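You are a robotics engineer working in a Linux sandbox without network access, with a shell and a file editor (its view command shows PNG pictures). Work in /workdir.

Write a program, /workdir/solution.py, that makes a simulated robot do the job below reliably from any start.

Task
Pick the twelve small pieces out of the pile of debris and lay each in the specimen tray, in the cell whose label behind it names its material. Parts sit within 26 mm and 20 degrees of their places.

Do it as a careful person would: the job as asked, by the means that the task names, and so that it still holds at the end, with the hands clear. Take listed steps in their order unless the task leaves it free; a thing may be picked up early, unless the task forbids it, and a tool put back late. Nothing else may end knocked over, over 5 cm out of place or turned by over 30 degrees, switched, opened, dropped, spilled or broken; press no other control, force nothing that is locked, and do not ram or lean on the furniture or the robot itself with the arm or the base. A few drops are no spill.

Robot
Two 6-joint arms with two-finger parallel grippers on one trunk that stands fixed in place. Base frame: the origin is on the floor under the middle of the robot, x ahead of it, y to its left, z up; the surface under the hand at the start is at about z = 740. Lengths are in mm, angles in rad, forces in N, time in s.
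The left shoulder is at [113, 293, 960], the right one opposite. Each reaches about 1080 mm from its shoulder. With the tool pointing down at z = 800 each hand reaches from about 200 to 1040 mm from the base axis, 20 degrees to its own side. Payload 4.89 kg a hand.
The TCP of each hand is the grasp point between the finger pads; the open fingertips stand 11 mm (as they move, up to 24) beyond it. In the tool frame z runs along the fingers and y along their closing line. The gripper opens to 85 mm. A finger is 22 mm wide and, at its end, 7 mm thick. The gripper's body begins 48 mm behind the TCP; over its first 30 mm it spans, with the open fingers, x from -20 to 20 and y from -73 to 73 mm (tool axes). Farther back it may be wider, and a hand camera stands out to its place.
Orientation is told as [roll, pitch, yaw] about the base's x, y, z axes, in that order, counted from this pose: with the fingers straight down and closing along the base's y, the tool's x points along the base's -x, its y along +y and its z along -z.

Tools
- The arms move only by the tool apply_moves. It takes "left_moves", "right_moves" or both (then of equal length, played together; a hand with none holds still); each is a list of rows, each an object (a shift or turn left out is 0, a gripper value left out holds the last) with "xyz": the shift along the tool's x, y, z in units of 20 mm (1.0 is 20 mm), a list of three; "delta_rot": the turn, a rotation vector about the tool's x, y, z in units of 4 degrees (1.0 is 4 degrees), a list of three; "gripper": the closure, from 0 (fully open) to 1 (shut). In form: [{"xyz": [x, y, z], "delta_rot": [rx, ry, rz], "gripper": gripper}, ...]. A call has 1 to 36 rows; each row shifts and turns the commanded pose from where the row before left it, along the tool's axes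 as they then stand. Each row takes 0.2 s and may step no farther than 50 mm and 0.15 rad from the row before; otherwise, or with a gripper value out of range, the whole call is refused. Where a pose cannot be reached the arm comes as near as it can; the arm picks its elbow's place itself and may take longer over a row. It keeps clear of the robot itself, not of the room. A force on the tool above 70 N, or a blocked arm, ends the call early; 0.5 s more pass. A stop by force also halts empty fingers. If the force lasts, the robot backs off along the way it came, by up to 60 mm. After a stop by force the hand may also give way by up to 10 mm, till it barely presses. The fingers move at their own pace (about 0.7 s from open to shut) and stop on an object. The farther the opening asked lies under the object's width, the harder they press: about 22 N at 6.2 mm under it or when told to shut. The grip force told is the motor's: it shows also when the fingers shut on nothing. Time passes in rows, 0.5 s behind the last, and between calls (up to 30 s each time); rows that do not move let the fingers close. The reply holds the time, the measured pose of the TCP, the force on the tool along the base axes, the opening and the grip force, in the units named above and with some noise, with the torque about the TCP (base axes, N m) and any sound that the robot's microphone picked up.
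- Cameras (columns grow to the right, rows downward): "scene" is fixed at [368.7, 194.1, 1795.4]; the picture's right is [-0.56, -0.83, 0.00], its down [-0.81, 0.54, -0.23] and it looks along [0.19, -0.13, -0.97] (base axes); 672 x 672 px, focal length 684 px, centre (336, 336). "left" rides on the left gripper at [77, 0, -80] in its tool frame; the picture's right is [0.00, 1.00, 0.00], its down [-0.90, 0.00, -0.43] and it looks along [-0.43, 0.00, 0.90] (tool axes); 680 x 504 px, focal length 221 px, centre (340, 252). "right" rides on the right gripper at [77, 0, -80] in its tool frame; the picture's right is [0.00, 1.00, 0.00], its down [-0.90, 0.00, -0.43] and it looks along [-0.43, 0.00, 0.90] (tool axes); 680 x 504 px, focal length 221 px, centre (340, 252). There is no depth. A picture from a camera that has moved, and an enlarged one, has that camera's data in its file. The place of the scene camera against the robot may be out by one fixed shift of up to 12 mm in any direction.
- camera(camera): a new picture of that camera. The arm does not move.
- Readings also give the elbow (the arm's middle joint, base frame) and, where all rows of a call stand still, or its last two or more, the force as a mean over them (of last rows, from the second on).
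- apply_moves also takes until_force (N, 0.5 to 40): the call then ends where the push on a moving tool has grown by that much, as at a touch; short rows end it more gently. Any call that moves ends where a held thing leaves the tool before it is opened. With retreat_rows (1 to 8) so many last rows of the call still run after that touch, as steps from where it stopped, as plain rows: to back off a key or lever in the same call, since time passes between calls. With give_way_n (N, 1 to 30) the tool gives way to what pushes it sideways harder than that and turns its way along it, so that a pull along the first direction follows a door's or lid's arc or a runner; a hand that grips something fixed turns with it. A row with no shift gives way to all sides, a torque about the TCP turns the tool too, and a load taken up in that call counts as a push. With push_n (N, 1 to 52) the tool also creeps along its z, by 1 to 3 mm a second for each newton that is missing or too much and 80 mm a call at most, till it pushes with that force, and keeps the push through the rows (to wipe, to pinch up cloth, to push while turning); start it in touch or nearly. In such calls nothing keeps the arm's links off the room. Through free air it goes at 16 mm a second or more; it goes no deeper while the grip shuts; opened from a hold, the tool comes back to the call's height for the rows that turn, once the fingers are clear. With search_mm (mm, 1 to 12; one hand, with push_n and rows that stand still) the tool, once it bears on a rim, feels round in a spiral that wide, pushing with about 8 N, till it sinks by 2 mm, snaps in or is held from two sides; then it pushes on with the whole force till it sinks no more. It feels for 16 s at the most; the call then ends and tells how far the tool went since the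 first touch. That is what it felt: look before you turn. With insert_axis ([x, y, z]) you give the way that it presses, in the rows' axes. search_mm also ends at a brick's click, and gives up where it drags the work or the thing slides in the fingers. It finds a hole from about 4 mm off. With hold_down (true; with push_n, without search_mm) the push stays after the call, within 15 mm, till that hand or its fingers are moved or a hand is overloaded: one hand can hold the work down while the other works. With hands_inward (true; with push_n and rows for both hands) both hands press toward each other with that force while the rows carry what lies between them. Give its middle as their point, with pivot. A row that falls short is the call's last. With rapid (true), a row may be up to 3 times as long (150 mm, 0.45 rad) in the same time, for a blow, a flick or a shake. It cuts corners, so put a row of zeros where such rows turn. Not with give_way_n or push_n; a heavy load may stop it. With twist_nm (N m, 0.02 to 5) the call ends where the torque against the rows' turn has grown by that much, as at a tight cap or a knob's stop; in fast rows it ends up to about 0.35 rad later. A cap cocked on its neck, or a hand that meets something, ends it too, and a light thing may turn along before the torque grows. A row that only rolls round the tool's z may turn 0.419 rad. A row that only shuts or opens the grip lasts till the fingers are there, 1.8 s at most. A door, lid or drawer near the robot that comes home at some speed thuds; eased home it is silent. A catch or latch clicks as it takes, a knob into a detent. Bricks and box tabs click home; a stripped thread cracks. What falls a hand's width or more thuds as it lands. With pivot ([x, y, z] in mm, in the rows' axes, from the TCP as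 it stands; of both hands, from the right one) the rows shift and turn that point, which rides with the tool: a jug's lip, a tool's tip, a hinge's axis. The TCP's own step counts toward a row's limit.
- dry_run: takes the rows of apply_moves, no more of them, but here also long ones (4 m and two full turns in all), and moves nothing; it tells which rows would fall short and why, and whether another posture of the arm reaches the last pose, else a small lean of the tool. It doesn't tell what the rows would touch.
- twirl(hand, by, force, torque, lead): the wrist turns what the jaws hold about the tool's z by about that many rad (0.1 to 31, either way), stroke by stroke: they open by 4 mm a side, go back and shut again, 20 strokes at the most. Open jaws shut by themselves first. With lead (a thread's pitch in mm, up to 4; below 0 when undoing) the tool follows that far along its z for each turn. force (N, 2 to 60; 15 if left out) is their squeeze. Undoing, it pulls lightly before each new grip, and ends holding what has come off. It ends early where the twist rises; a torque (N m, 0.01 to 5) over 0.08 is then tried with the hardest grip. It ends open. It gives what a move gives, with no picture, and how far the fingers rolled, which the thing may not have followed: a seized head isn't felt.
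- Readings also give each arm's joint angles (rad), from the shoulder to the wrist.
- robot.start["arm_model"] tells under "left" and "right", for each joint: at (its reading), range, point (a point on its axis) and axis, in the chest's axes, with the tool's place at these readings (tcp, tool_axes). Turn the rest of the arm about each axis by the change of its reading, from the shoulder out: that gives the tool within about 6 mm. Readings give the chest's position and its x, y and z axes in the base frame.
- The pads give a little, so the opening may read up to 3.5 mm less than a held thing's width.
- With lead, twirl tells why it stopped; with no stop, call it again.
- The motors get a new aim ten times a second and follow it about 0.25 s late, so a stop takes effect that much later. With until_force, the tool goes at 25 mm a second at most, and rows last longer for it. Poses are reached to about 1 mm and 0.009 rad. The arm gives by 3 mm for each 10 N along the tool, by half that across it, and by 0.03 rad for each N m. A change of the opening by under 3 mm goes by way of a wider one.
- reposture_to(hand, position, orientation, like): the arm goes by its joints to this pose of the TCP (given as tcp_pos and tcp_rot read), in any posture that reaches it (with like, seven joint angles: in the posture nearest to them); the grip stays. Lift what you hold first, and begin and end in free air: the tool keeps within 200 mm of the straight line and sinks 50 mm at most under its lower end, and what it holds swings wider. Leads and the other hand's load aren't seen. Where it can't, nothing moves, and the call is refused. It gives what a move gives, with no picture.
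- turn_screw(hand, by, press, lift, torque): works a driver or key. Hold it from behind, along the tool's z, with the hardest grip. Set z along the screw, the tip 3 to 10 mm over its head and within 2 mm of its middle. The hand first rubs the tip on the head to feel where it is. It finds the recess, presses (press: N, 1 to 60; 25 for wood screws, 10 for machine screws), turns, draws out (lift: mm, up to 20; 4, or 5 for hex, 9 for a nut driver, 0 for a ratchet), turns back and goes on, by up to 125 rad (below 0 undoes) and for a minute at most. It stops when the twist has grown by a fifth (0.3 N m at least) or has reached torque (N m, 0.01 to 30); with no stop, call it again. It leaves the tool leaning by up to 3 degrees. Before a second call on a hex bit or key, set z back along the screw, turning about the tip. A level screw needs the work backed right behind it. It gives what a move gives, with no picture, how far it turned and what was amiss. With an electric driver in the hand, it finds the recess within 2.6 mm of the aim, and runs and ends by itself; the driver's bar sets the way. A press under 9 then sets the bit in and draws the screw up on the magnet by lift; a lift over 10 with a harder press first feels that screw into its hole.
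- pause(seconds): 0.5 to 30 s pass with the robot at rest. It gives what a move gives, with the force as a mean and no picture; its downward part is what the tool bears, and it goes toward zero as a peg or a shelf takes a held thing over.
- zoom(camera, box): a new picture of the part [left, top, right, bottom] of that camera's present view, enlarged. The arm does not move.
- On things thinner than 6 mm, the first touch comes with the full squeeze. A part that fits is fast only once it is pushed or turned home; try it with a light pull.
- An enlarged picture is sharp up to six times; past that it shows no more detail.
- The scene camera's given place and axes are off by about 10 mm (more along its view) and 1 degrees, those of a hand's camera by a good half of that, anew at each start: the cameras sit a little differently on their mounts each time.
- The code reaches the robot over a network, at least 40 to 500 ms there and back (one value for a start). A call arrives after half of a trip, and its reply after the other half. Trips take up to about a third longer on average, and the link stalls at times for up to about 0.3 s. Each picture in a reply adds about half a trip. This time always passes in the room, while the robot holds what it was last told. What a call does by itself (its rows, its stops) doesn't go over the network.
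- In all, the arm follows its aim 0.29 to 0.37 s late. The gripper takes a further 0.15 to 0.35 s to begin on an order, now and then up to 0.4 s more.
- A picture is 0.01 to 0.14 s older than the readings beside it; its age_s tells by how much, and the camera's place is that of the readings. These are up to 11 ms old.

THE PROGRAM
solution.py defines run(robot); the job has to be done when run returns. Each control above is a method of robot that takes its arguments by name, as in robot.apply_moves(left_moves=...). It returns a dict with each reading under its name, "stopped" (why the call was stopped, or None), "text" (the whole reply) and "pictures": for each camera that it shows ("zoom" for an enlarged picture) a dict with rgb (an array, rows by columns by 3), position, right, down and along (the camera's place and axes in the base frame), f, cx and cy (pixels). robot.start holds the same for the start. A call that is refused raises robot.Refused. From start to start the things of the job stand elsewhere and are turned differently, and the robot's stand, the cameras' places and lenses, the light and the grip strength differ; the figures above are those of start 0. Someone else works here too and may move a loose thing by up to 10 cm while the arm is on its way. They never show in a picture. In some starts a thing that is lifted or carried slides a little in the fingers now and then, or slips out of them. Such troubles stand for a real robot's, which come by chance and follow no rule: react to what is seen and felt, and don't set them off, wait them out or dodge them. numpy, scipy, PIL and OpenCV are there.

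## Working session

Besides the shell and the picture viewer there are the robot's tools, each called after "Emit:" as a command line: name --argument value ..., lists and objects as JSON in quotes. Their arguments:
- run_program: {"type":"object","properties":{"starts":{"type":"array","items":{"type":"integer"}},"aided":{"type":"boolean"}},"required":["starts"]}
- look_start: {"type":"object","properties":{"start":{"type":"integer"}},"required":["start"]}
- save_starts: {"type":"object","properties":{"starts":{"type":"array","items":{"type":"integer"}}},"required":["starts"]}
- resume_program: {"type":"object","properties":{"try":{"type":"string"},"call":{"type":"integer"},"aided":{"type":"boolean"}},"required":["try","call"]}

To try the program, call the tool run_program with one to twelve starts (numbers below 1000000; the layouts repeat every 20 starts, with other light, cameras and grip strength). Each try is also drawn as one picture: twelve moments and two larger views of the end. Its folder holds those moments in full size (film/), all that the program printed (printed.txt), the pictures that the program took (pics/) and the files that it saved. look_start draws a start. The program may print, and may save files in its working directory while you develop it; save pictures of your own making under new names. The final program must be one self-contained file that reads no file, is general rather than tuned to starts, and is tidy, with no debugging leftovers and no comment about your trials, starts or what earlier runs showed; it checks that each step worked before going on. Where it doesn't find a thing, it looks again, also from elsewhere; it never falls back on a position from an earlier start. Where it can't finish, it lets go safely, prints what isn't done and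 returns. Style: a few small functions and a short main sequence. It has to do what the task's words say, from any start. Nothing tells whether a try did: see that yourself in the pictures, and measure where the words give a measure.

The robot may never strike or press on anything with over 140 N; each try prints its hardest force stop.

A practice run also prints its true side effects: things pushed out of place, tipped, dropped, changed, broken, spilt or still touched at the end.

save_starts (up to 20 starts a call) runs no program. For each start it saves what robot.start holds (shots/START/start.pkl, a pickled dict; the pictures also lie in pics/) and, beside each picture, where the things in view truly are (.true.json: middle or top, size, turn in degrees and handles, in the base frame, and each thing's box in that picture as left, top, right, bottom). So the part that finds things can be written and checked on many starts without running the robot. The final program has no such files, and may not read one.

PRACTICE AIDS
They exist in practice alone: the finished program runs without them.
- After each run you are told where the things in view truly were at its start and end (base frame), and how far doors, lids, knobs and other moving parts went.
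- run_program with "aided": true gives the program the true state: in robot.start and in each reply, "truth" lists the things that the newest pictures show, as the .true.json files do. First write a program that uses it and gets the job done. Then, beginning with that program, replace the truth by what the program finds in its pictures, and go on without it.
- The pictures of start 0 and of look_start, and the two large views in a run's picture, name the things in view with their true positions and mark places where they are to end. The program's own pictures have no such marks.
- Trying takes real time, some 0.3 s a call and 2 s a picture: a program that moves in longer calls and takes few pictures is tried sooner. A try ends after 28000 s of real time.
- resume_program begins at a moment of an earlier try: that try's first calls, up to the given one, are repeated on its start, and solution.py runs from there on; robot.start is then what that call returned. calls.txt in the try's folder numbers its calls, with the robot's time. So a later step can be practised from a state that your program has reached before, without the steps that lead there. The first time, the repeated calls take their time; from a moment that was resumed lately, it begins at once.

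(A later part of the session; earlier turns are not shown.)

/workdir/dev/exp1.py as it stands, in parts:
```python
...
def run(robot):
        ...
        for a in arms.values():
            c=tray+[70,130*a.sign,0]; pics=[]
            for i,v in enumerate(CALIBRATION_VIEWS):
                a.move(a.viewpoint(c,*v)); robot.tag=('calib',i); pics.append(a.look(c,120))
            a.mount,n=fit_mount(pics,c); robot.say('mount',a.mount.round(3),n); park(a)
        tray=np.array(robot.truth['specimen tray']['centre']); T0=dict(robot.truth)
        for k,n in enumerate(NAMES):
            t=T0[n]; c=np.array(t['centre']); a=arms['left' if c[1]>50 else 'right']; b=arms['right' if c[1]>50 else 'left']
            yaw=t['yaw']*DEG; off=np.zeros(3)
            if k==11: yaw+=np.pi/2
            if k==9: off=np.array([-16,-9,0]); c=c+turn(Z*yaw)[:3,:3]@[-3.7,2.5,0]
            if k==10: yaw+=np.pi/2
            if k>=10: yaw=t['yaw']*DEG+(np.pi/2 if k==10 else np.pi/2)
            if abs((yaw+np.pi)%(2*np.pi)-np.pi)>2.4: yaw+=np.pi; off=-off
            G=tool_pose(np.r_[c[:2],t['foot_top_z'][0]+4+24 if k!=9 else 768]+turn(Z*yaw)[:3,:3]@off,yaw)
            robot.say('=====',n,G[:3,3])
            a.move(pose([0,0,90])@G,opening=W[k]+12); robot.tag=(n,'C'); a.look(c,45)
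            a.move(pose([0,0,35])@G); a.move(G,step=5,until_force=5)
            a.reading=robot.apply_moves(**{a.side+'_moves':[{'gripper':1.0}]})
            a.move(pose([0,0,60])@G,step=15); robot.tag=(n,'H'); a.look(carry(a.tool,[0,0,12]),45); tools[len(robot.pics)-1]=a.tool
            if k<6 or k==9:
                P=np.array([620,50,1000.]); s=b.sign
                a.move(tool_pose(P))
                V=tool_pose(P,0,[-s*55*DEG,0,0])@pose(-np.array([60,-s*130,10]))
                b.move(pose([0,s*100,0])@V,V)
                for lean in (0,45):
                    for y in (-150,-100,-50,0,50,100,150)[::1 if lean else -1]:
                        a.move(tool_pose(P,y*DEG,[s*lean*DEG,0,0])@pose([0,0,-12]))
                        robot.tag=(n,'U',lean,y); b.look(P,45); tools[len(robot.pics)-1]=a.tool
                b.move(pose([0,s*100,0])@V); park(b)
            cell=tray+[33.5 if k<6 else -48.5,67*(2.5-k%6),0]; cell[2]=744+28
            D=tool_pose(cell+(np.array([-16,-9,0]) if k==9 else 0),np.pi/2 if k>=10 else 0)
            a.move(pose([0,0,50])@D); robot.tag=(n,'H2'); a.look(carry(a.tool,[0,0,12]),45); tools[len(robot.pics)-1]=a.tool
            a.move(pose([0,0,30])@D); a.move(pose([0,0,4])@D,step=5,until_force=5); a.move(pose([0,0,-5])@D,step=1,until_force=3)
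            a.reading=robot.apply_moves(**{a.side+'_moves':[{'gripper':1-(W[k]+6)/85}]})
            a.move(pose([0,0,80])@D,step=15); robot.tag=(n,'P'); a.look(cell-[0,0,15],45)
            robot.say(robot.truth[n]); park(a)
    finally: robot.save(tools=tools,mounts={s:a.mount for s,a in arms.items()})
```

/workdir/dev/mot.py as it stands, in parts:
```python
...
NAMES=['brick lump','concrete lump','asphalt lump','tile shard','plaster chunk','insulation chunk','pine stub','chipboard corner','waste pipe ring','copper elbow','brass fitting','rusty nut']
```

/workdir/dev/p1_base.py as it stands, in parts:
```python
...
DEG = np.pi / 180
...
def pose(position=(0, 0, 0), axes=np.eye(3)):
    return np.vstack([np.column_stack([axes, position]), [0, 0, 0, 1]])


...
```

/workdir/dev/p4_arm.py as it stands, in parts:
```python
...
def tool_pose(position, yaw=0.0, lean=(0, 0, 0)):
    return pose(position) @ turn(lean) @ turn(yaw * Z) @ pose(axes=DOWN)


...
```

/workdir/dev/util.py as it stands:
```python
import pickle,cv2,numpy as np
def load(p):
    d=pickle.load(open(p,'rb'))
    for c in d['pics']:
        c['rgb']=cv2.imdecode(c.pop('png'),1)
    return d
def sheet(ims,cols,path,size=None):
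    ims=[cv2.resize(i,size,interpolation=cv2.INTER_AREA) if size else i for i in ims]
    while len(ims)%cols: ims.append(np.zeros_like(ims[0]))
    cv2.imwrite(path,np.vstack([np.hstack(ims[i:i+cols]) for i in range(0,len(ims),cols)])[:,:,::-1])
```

View /workdir/dev/a.png

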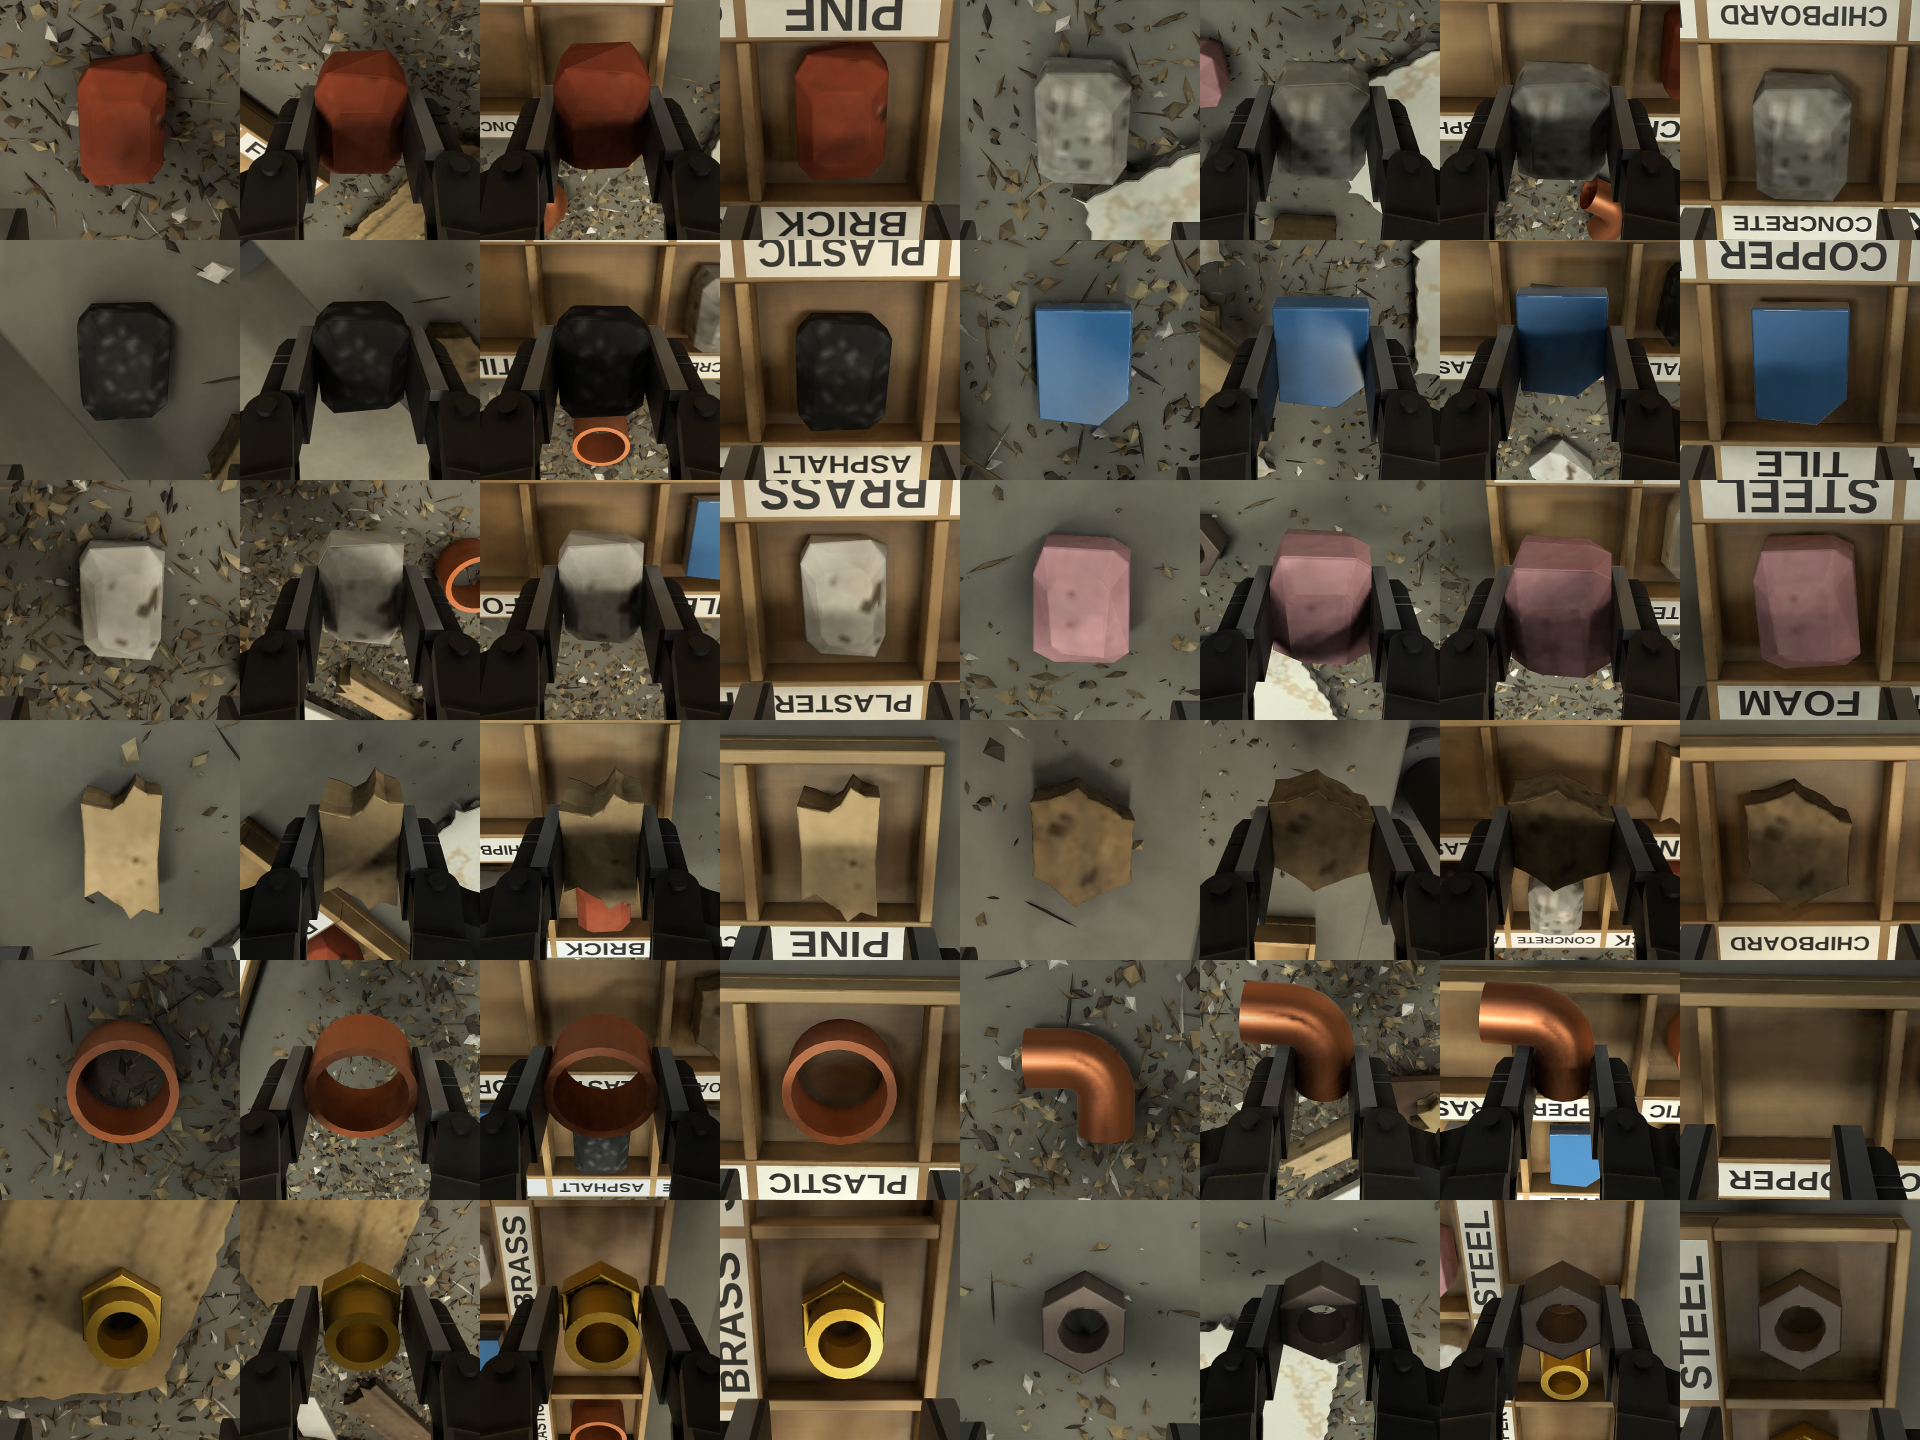

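View /workdir/dev/b.png

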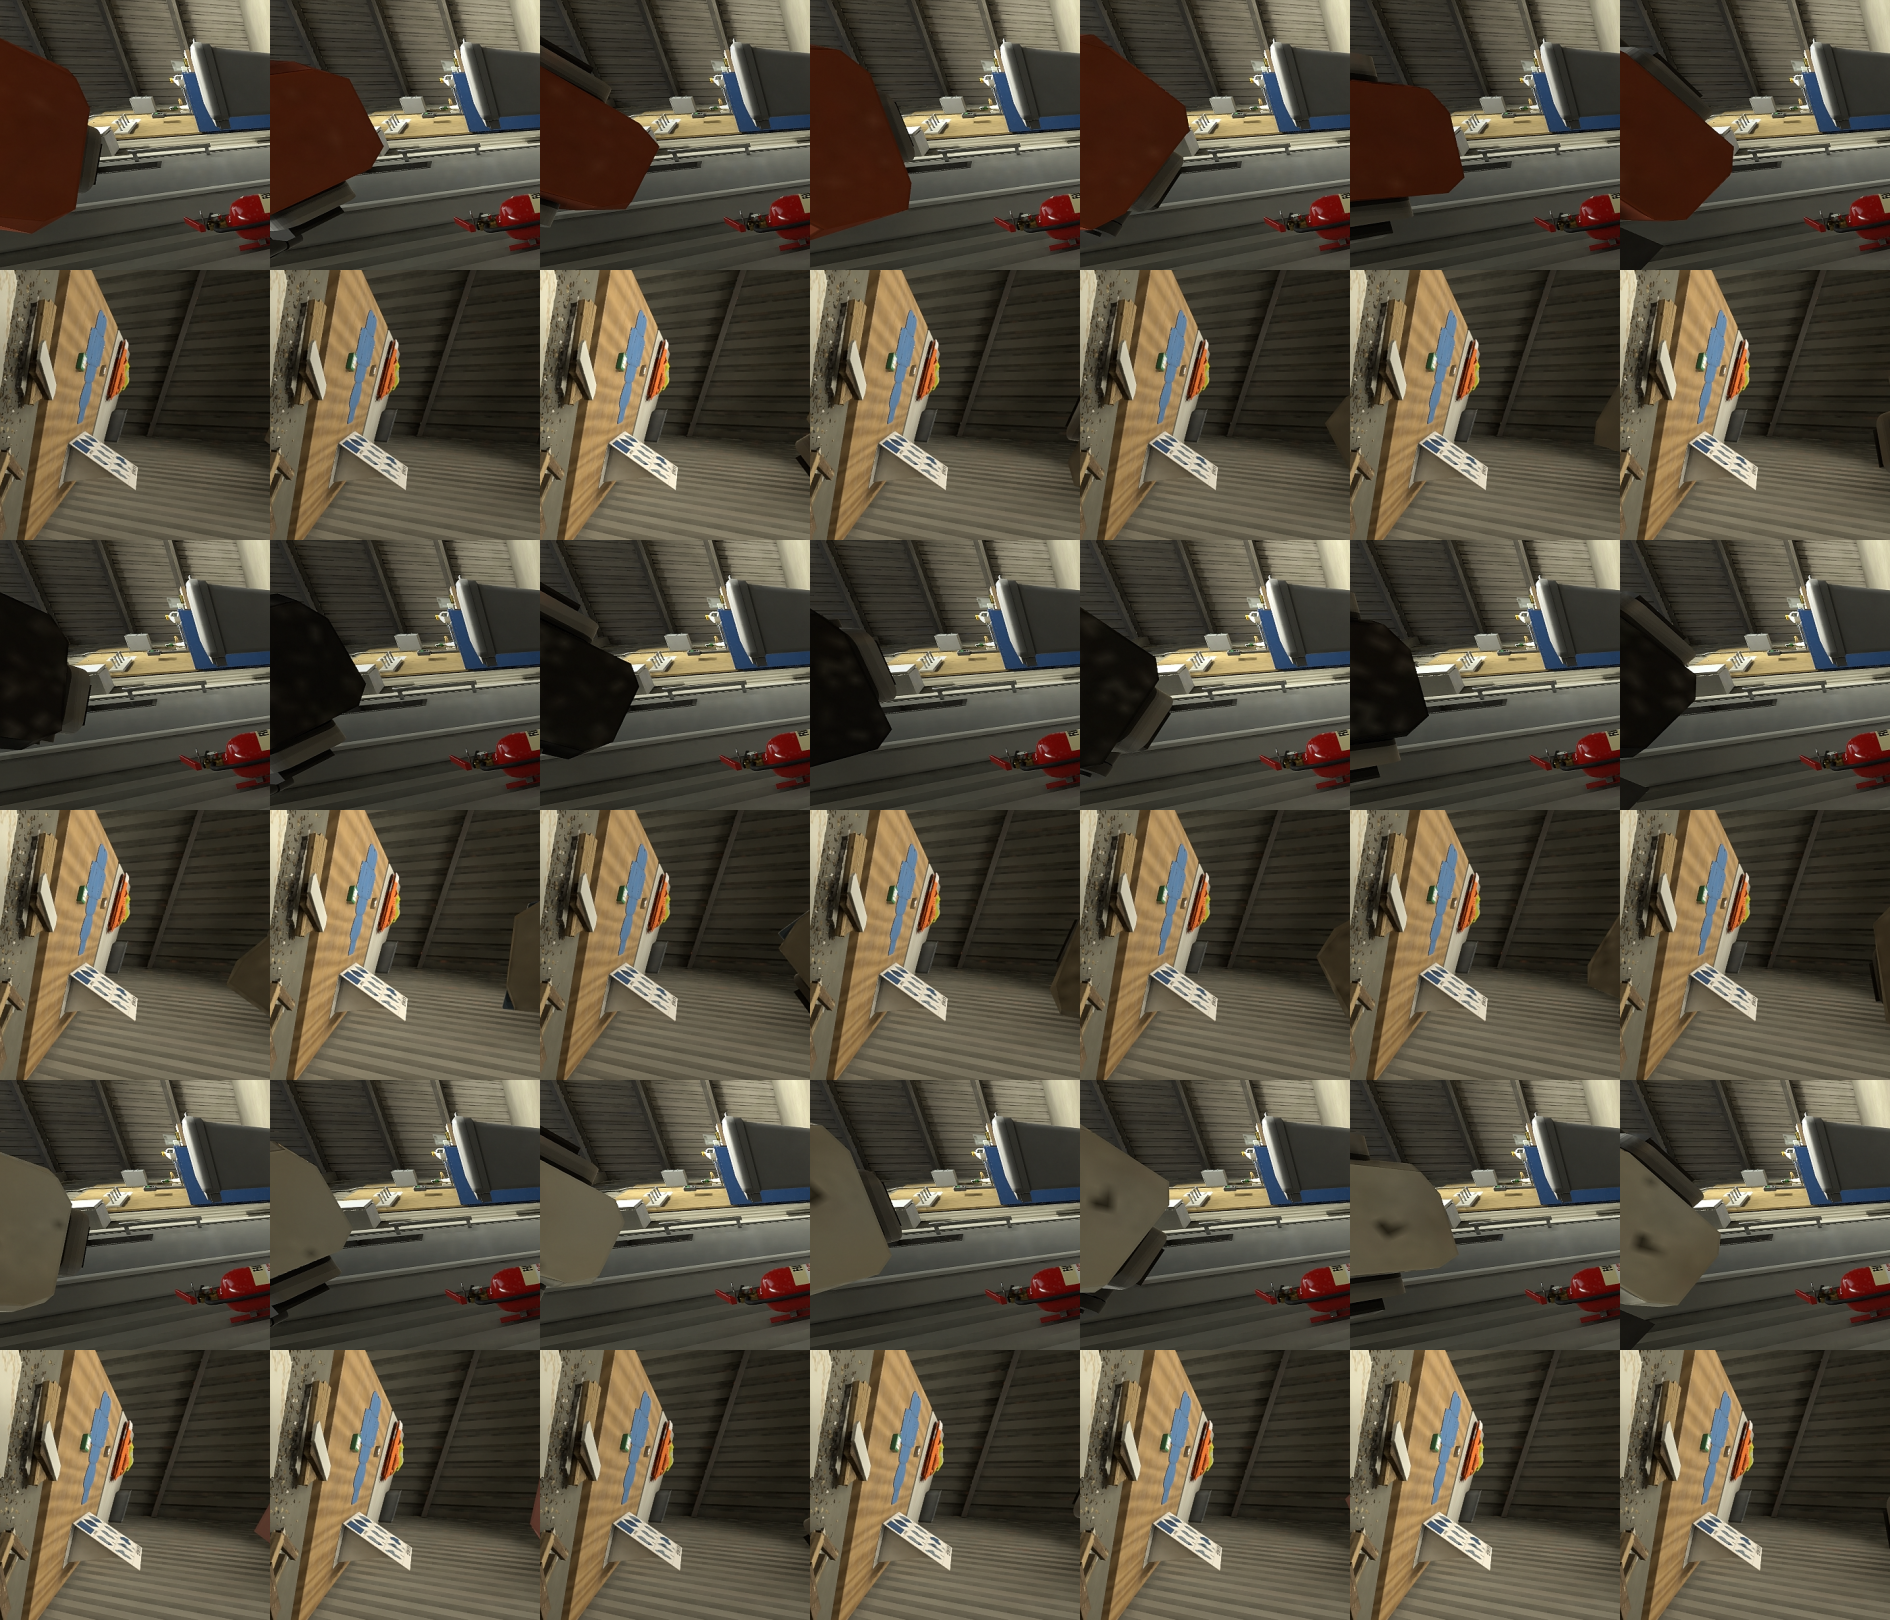

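```bash
cd /workdir/dev; python - <<'E'
s=open('exp1.py').read()
s=s.replace("V=tool_pose(P,0,[-s*55*DEG,0,0])@pose(-np.array([60,-s*130,10]))","V=tool_pose(P,0,[-s*65*DEG,0,0])@pose(-np.array([60,-s*85,75]))")
s=s.replace("if k<6 or k==9:","if k<6:").replace("for lean in (0,45):","for lean in (0,35):")
s=s.replace("yaw+=np.pi; off=-off","yaw+=np.pi; off=-off; flip=-1").replace("off=np.zeros(3)","off=np.zeros(3); flip=1").replace("np.array([-16,-9,0]) if k==9","flip*np.array([-16,-9,0]) if k==9")
s=s.replace("if k>=10: yaw=t['yaw']*DEG+(np.pi/2 if k==10 else np.pi/2)","if k>=10: yaw=t['yaw']*DEG+(0 if k==10 else np.pi/2)").replace("np.pi/2 if k>=10 else 0","np.pi/2 if k==11 else 0").replace("744+28","748+28")
open('exp1.py','w').write(s)
E
cat p1_base.py p2_cam.py p4_arm.py p5_cal.py spy.py exp1.py > ../solution.py
```

```text
(no output)
```

Emit:
run_program --starts '[20]' --aided true

```text
start 20: the program ran to its end; ended at 782 s after 409 calls; force stops 0; side effects: none; picture: runs/008_start20/film.png
truly, at the start (base frame, mm): brick lump middle [615.0, -99.0, 755.0], turned -135.0 degrees; concrete lump middle [497.0, 455.0, 755.0], turned -127.0 degrees; asphalt lump middle [355.0, -222.0, 753.0], turned -127.0 degrees; tile shard middle [682.0, 344.0, 749.0], turned 90.0 degrees; plaster chunk middle [624.0, 15.0, 752.0], turned 44.0 degrees; insulation chunk middle [421.0, 489.0, 756.0], turned 147.0 degrees; pine stub middle [384.0, 333.0, 752.0], turned -42.0 degrees; chipboard corner middle [374.0, -295.0, 749.0], turned 94.0 degrees; waste pipe ring middle [595.0, 86.0, 752.0], turned -67.0 degrees; copper elbow middle [605.0, 183.0, 751.0], turned 148.0 degrees; brass fitting middle [587.0, -230.0, 763.0], turned 118.0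 degrees; rusty nut middle [392.0, 420.0, 749.0], turned -92.0 degrees; plastic moulding middle [589.0, 577.0, 779.0], turned -115.0 degrees; old slat middle [596.0, 579.0, 770.0], turned -109.0 degrees; plasterboard slab middle [542.0, 358.0, 746.0], turned -10.0 degrees; plywood slab middle [559.0, 581.0, 758.0], turned -1.0 degrees
truly, at the end (base frame, mm): brick lump middle [482.0, 217.0, 763.0], turned 0.0 degrees; concrete lump middle [484.0, 150.0, 763.0], turned -1.0 degrees; asphalt lump middle [483.0, 84.0, 761.0], turned -1.0 degrees; tile shard middle [482.0, 17.0, 757.0], turned 0.0 degrees; plaster chunk middle [483.0, -51.0, 760.0], turned 1.0 degrees; insulation chunk middle [482.0, -117.0, 764.0], turned -179.0 degrees; pine stub middle [402.0, 218.0, 760.0], turned 0.0 degrees; chipboard corner middle [402.0, 151.0, 757.0], turned 0.0 degrees; waste pipe ring middle [401.0, 84.0, 760.0], turned 0.0 degrees; copper elbow middle [400.0, 23.0, 759.0], turned 173.0 degrees; brass fitting middle [401.0, -51.0, 762.0], turned 0.0 degrees; rusty nut middle [401.0, -118.0, 757.0], turned 0.0 degrees; plastic moulding middle [589.0, 577.0, 779.0], turned -115.0 degrees; plywood slab middle [559.0, 581.0, 758.0], turned -1.0 degrees; old slat middle [596.0, 579.0, 770.0], turned -109.0 degrees; plasterboard slab middle [555.0, 568.0, 746.0], turned -13.0 degrees
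```

```bash
cd /workdir/dev; python - <<'E'
from util import *
from mot import NAMES
d=load('../runs/008_start20/data.pkl')
ims=[]
for n in NAMES[:6]:
    ims+=[np.uint8(255*(c['rgb'][52:452,140:540]/255)**.6) for c in d['pics'] if c['tag'][:2]==(n,'U') and c['tag'][2:] in((0,-100),(0,0),(0,50),(35,-100),(35,0),(35,100))]
sheet(ims,6,'b.png',(270,270))
E
grep -E "=====|until|apply_moves (left|right) 1 " ../runs/008_start20/log.txt | cut -c1-150 | tail -18
```

```text
===== copper elbow [625.15102271 178.07290312 768.        ]
365 apply_moves left 9 {'until_force': 5} t 699.2 [624.6, 178.1, 767.7] [0.002, -0.004, -0.557] F [0.8, -0.3, 0.6] w 33.9 0.0 None []
366 apply_moves left 1 {} t 700.7 [624.6, 178.1, 767.9] [0.002, -0.004, -0.557] F [-0.2, -0.4, 0.6] w 21.9 44.6 None []
372 apply_moves left 8 {'until_force': 5} t 709.3 [417.5, 26.8, 782.1] [-0.002, 0.0, -0.002] F [0.3, 0.1, 0.1] w 21.9 44.2 stopped in row 8 (left hand
373 apply_moves left 14 {'until_force': 3} t 710.7 [417.5, 26.8, 782.1] [-0.002, 0.0, -0.002] F [-1.0, -0.2, 0.9] w 21.9 44.2 stopped in row 4 (left h
374 apply_moves left 1 {} t 712.6 [417.5, 26.5, 782.1] [-0.004, 0.0, -0.002] F [0.4, -2.7, 0.1] w 28.3 0.0 None []
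===== brass fitting [ 587. -230.  777.]
381 apply_moves right 10 {'until_force': 5} t 728.4 [587.8, -229.4, 777.5] [-0.002, 0.0, 2.059] F [-0.1, 0.0, -0.4] w 41.7 0.0 None []
382 apply_moves right 1 {} t 730.7 [587.7, -229.4, 777.6] [-0.002, 0.0, 2.059] F [-0.2, -0.5, -0.4] w 30.5 43.9 None []
388 apply_moves right 8 {'until_force': 5} t 741.9 [400.5, -51.1, 779.9] [-0.005, 0.002, 0.0] F [0.7, 0.3, -0.6] w 30.5 44.2 None []
389 apply_moves right 11 {'until_force': 3} t 743.6 [401.3, -51.1, 776.7] [-0.005, 0.002, 0.0] F [0.0, -0.2, 0.2] w 30.5 43.6 stopped in row 6 (right 
390 apply_moves right 1 {} t 745.0 [401.3, -51.1, 776.8] [-0.003, 0.0, 0.0] F [-0.5, -0.4, -0.4] w 35.9 0.1 None []
===== rusty nut [392. 420. 768.]
397 apply_moves left 9 {'until_force': 5} t 758.5 [392.6, 420.4, 767.2] [-0.002, 0.002, -0.039] F [0.0, -0.2, 0.3] w 42.3 0.0 None []
398 apply_moves left 1 {} t 760.6 [392.6, 420.4, 767.2] [-0.002, 0.002, -0.039] F [-0.1, 0.0, 0.3] w 30.2 44.2 None []
404 apply_moves left 8 {'until_force': 5} t 771.0 [400.4, -117.0, 780.5] [0.0, 0.002, 1.574] F [-0.1, 0.3, -0.2] w 30.2 44.0 None []
405 apply_moves left 12 {'until_force': 3} t 773.2 [401.3, -116.8, 775.2] [0.0, 0.002, 1.565] F [0.5, -0.2, 0.5] w 30.2 43.8 stopped in row 8 (left ha
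406 apply_moves left 1 {} t 774.6 [400.7, -116.7, 775.1] [0.0, 0.002, 1.565] F [-2.6, -0.1, 0.2] w 36.2 0.0 None []
```

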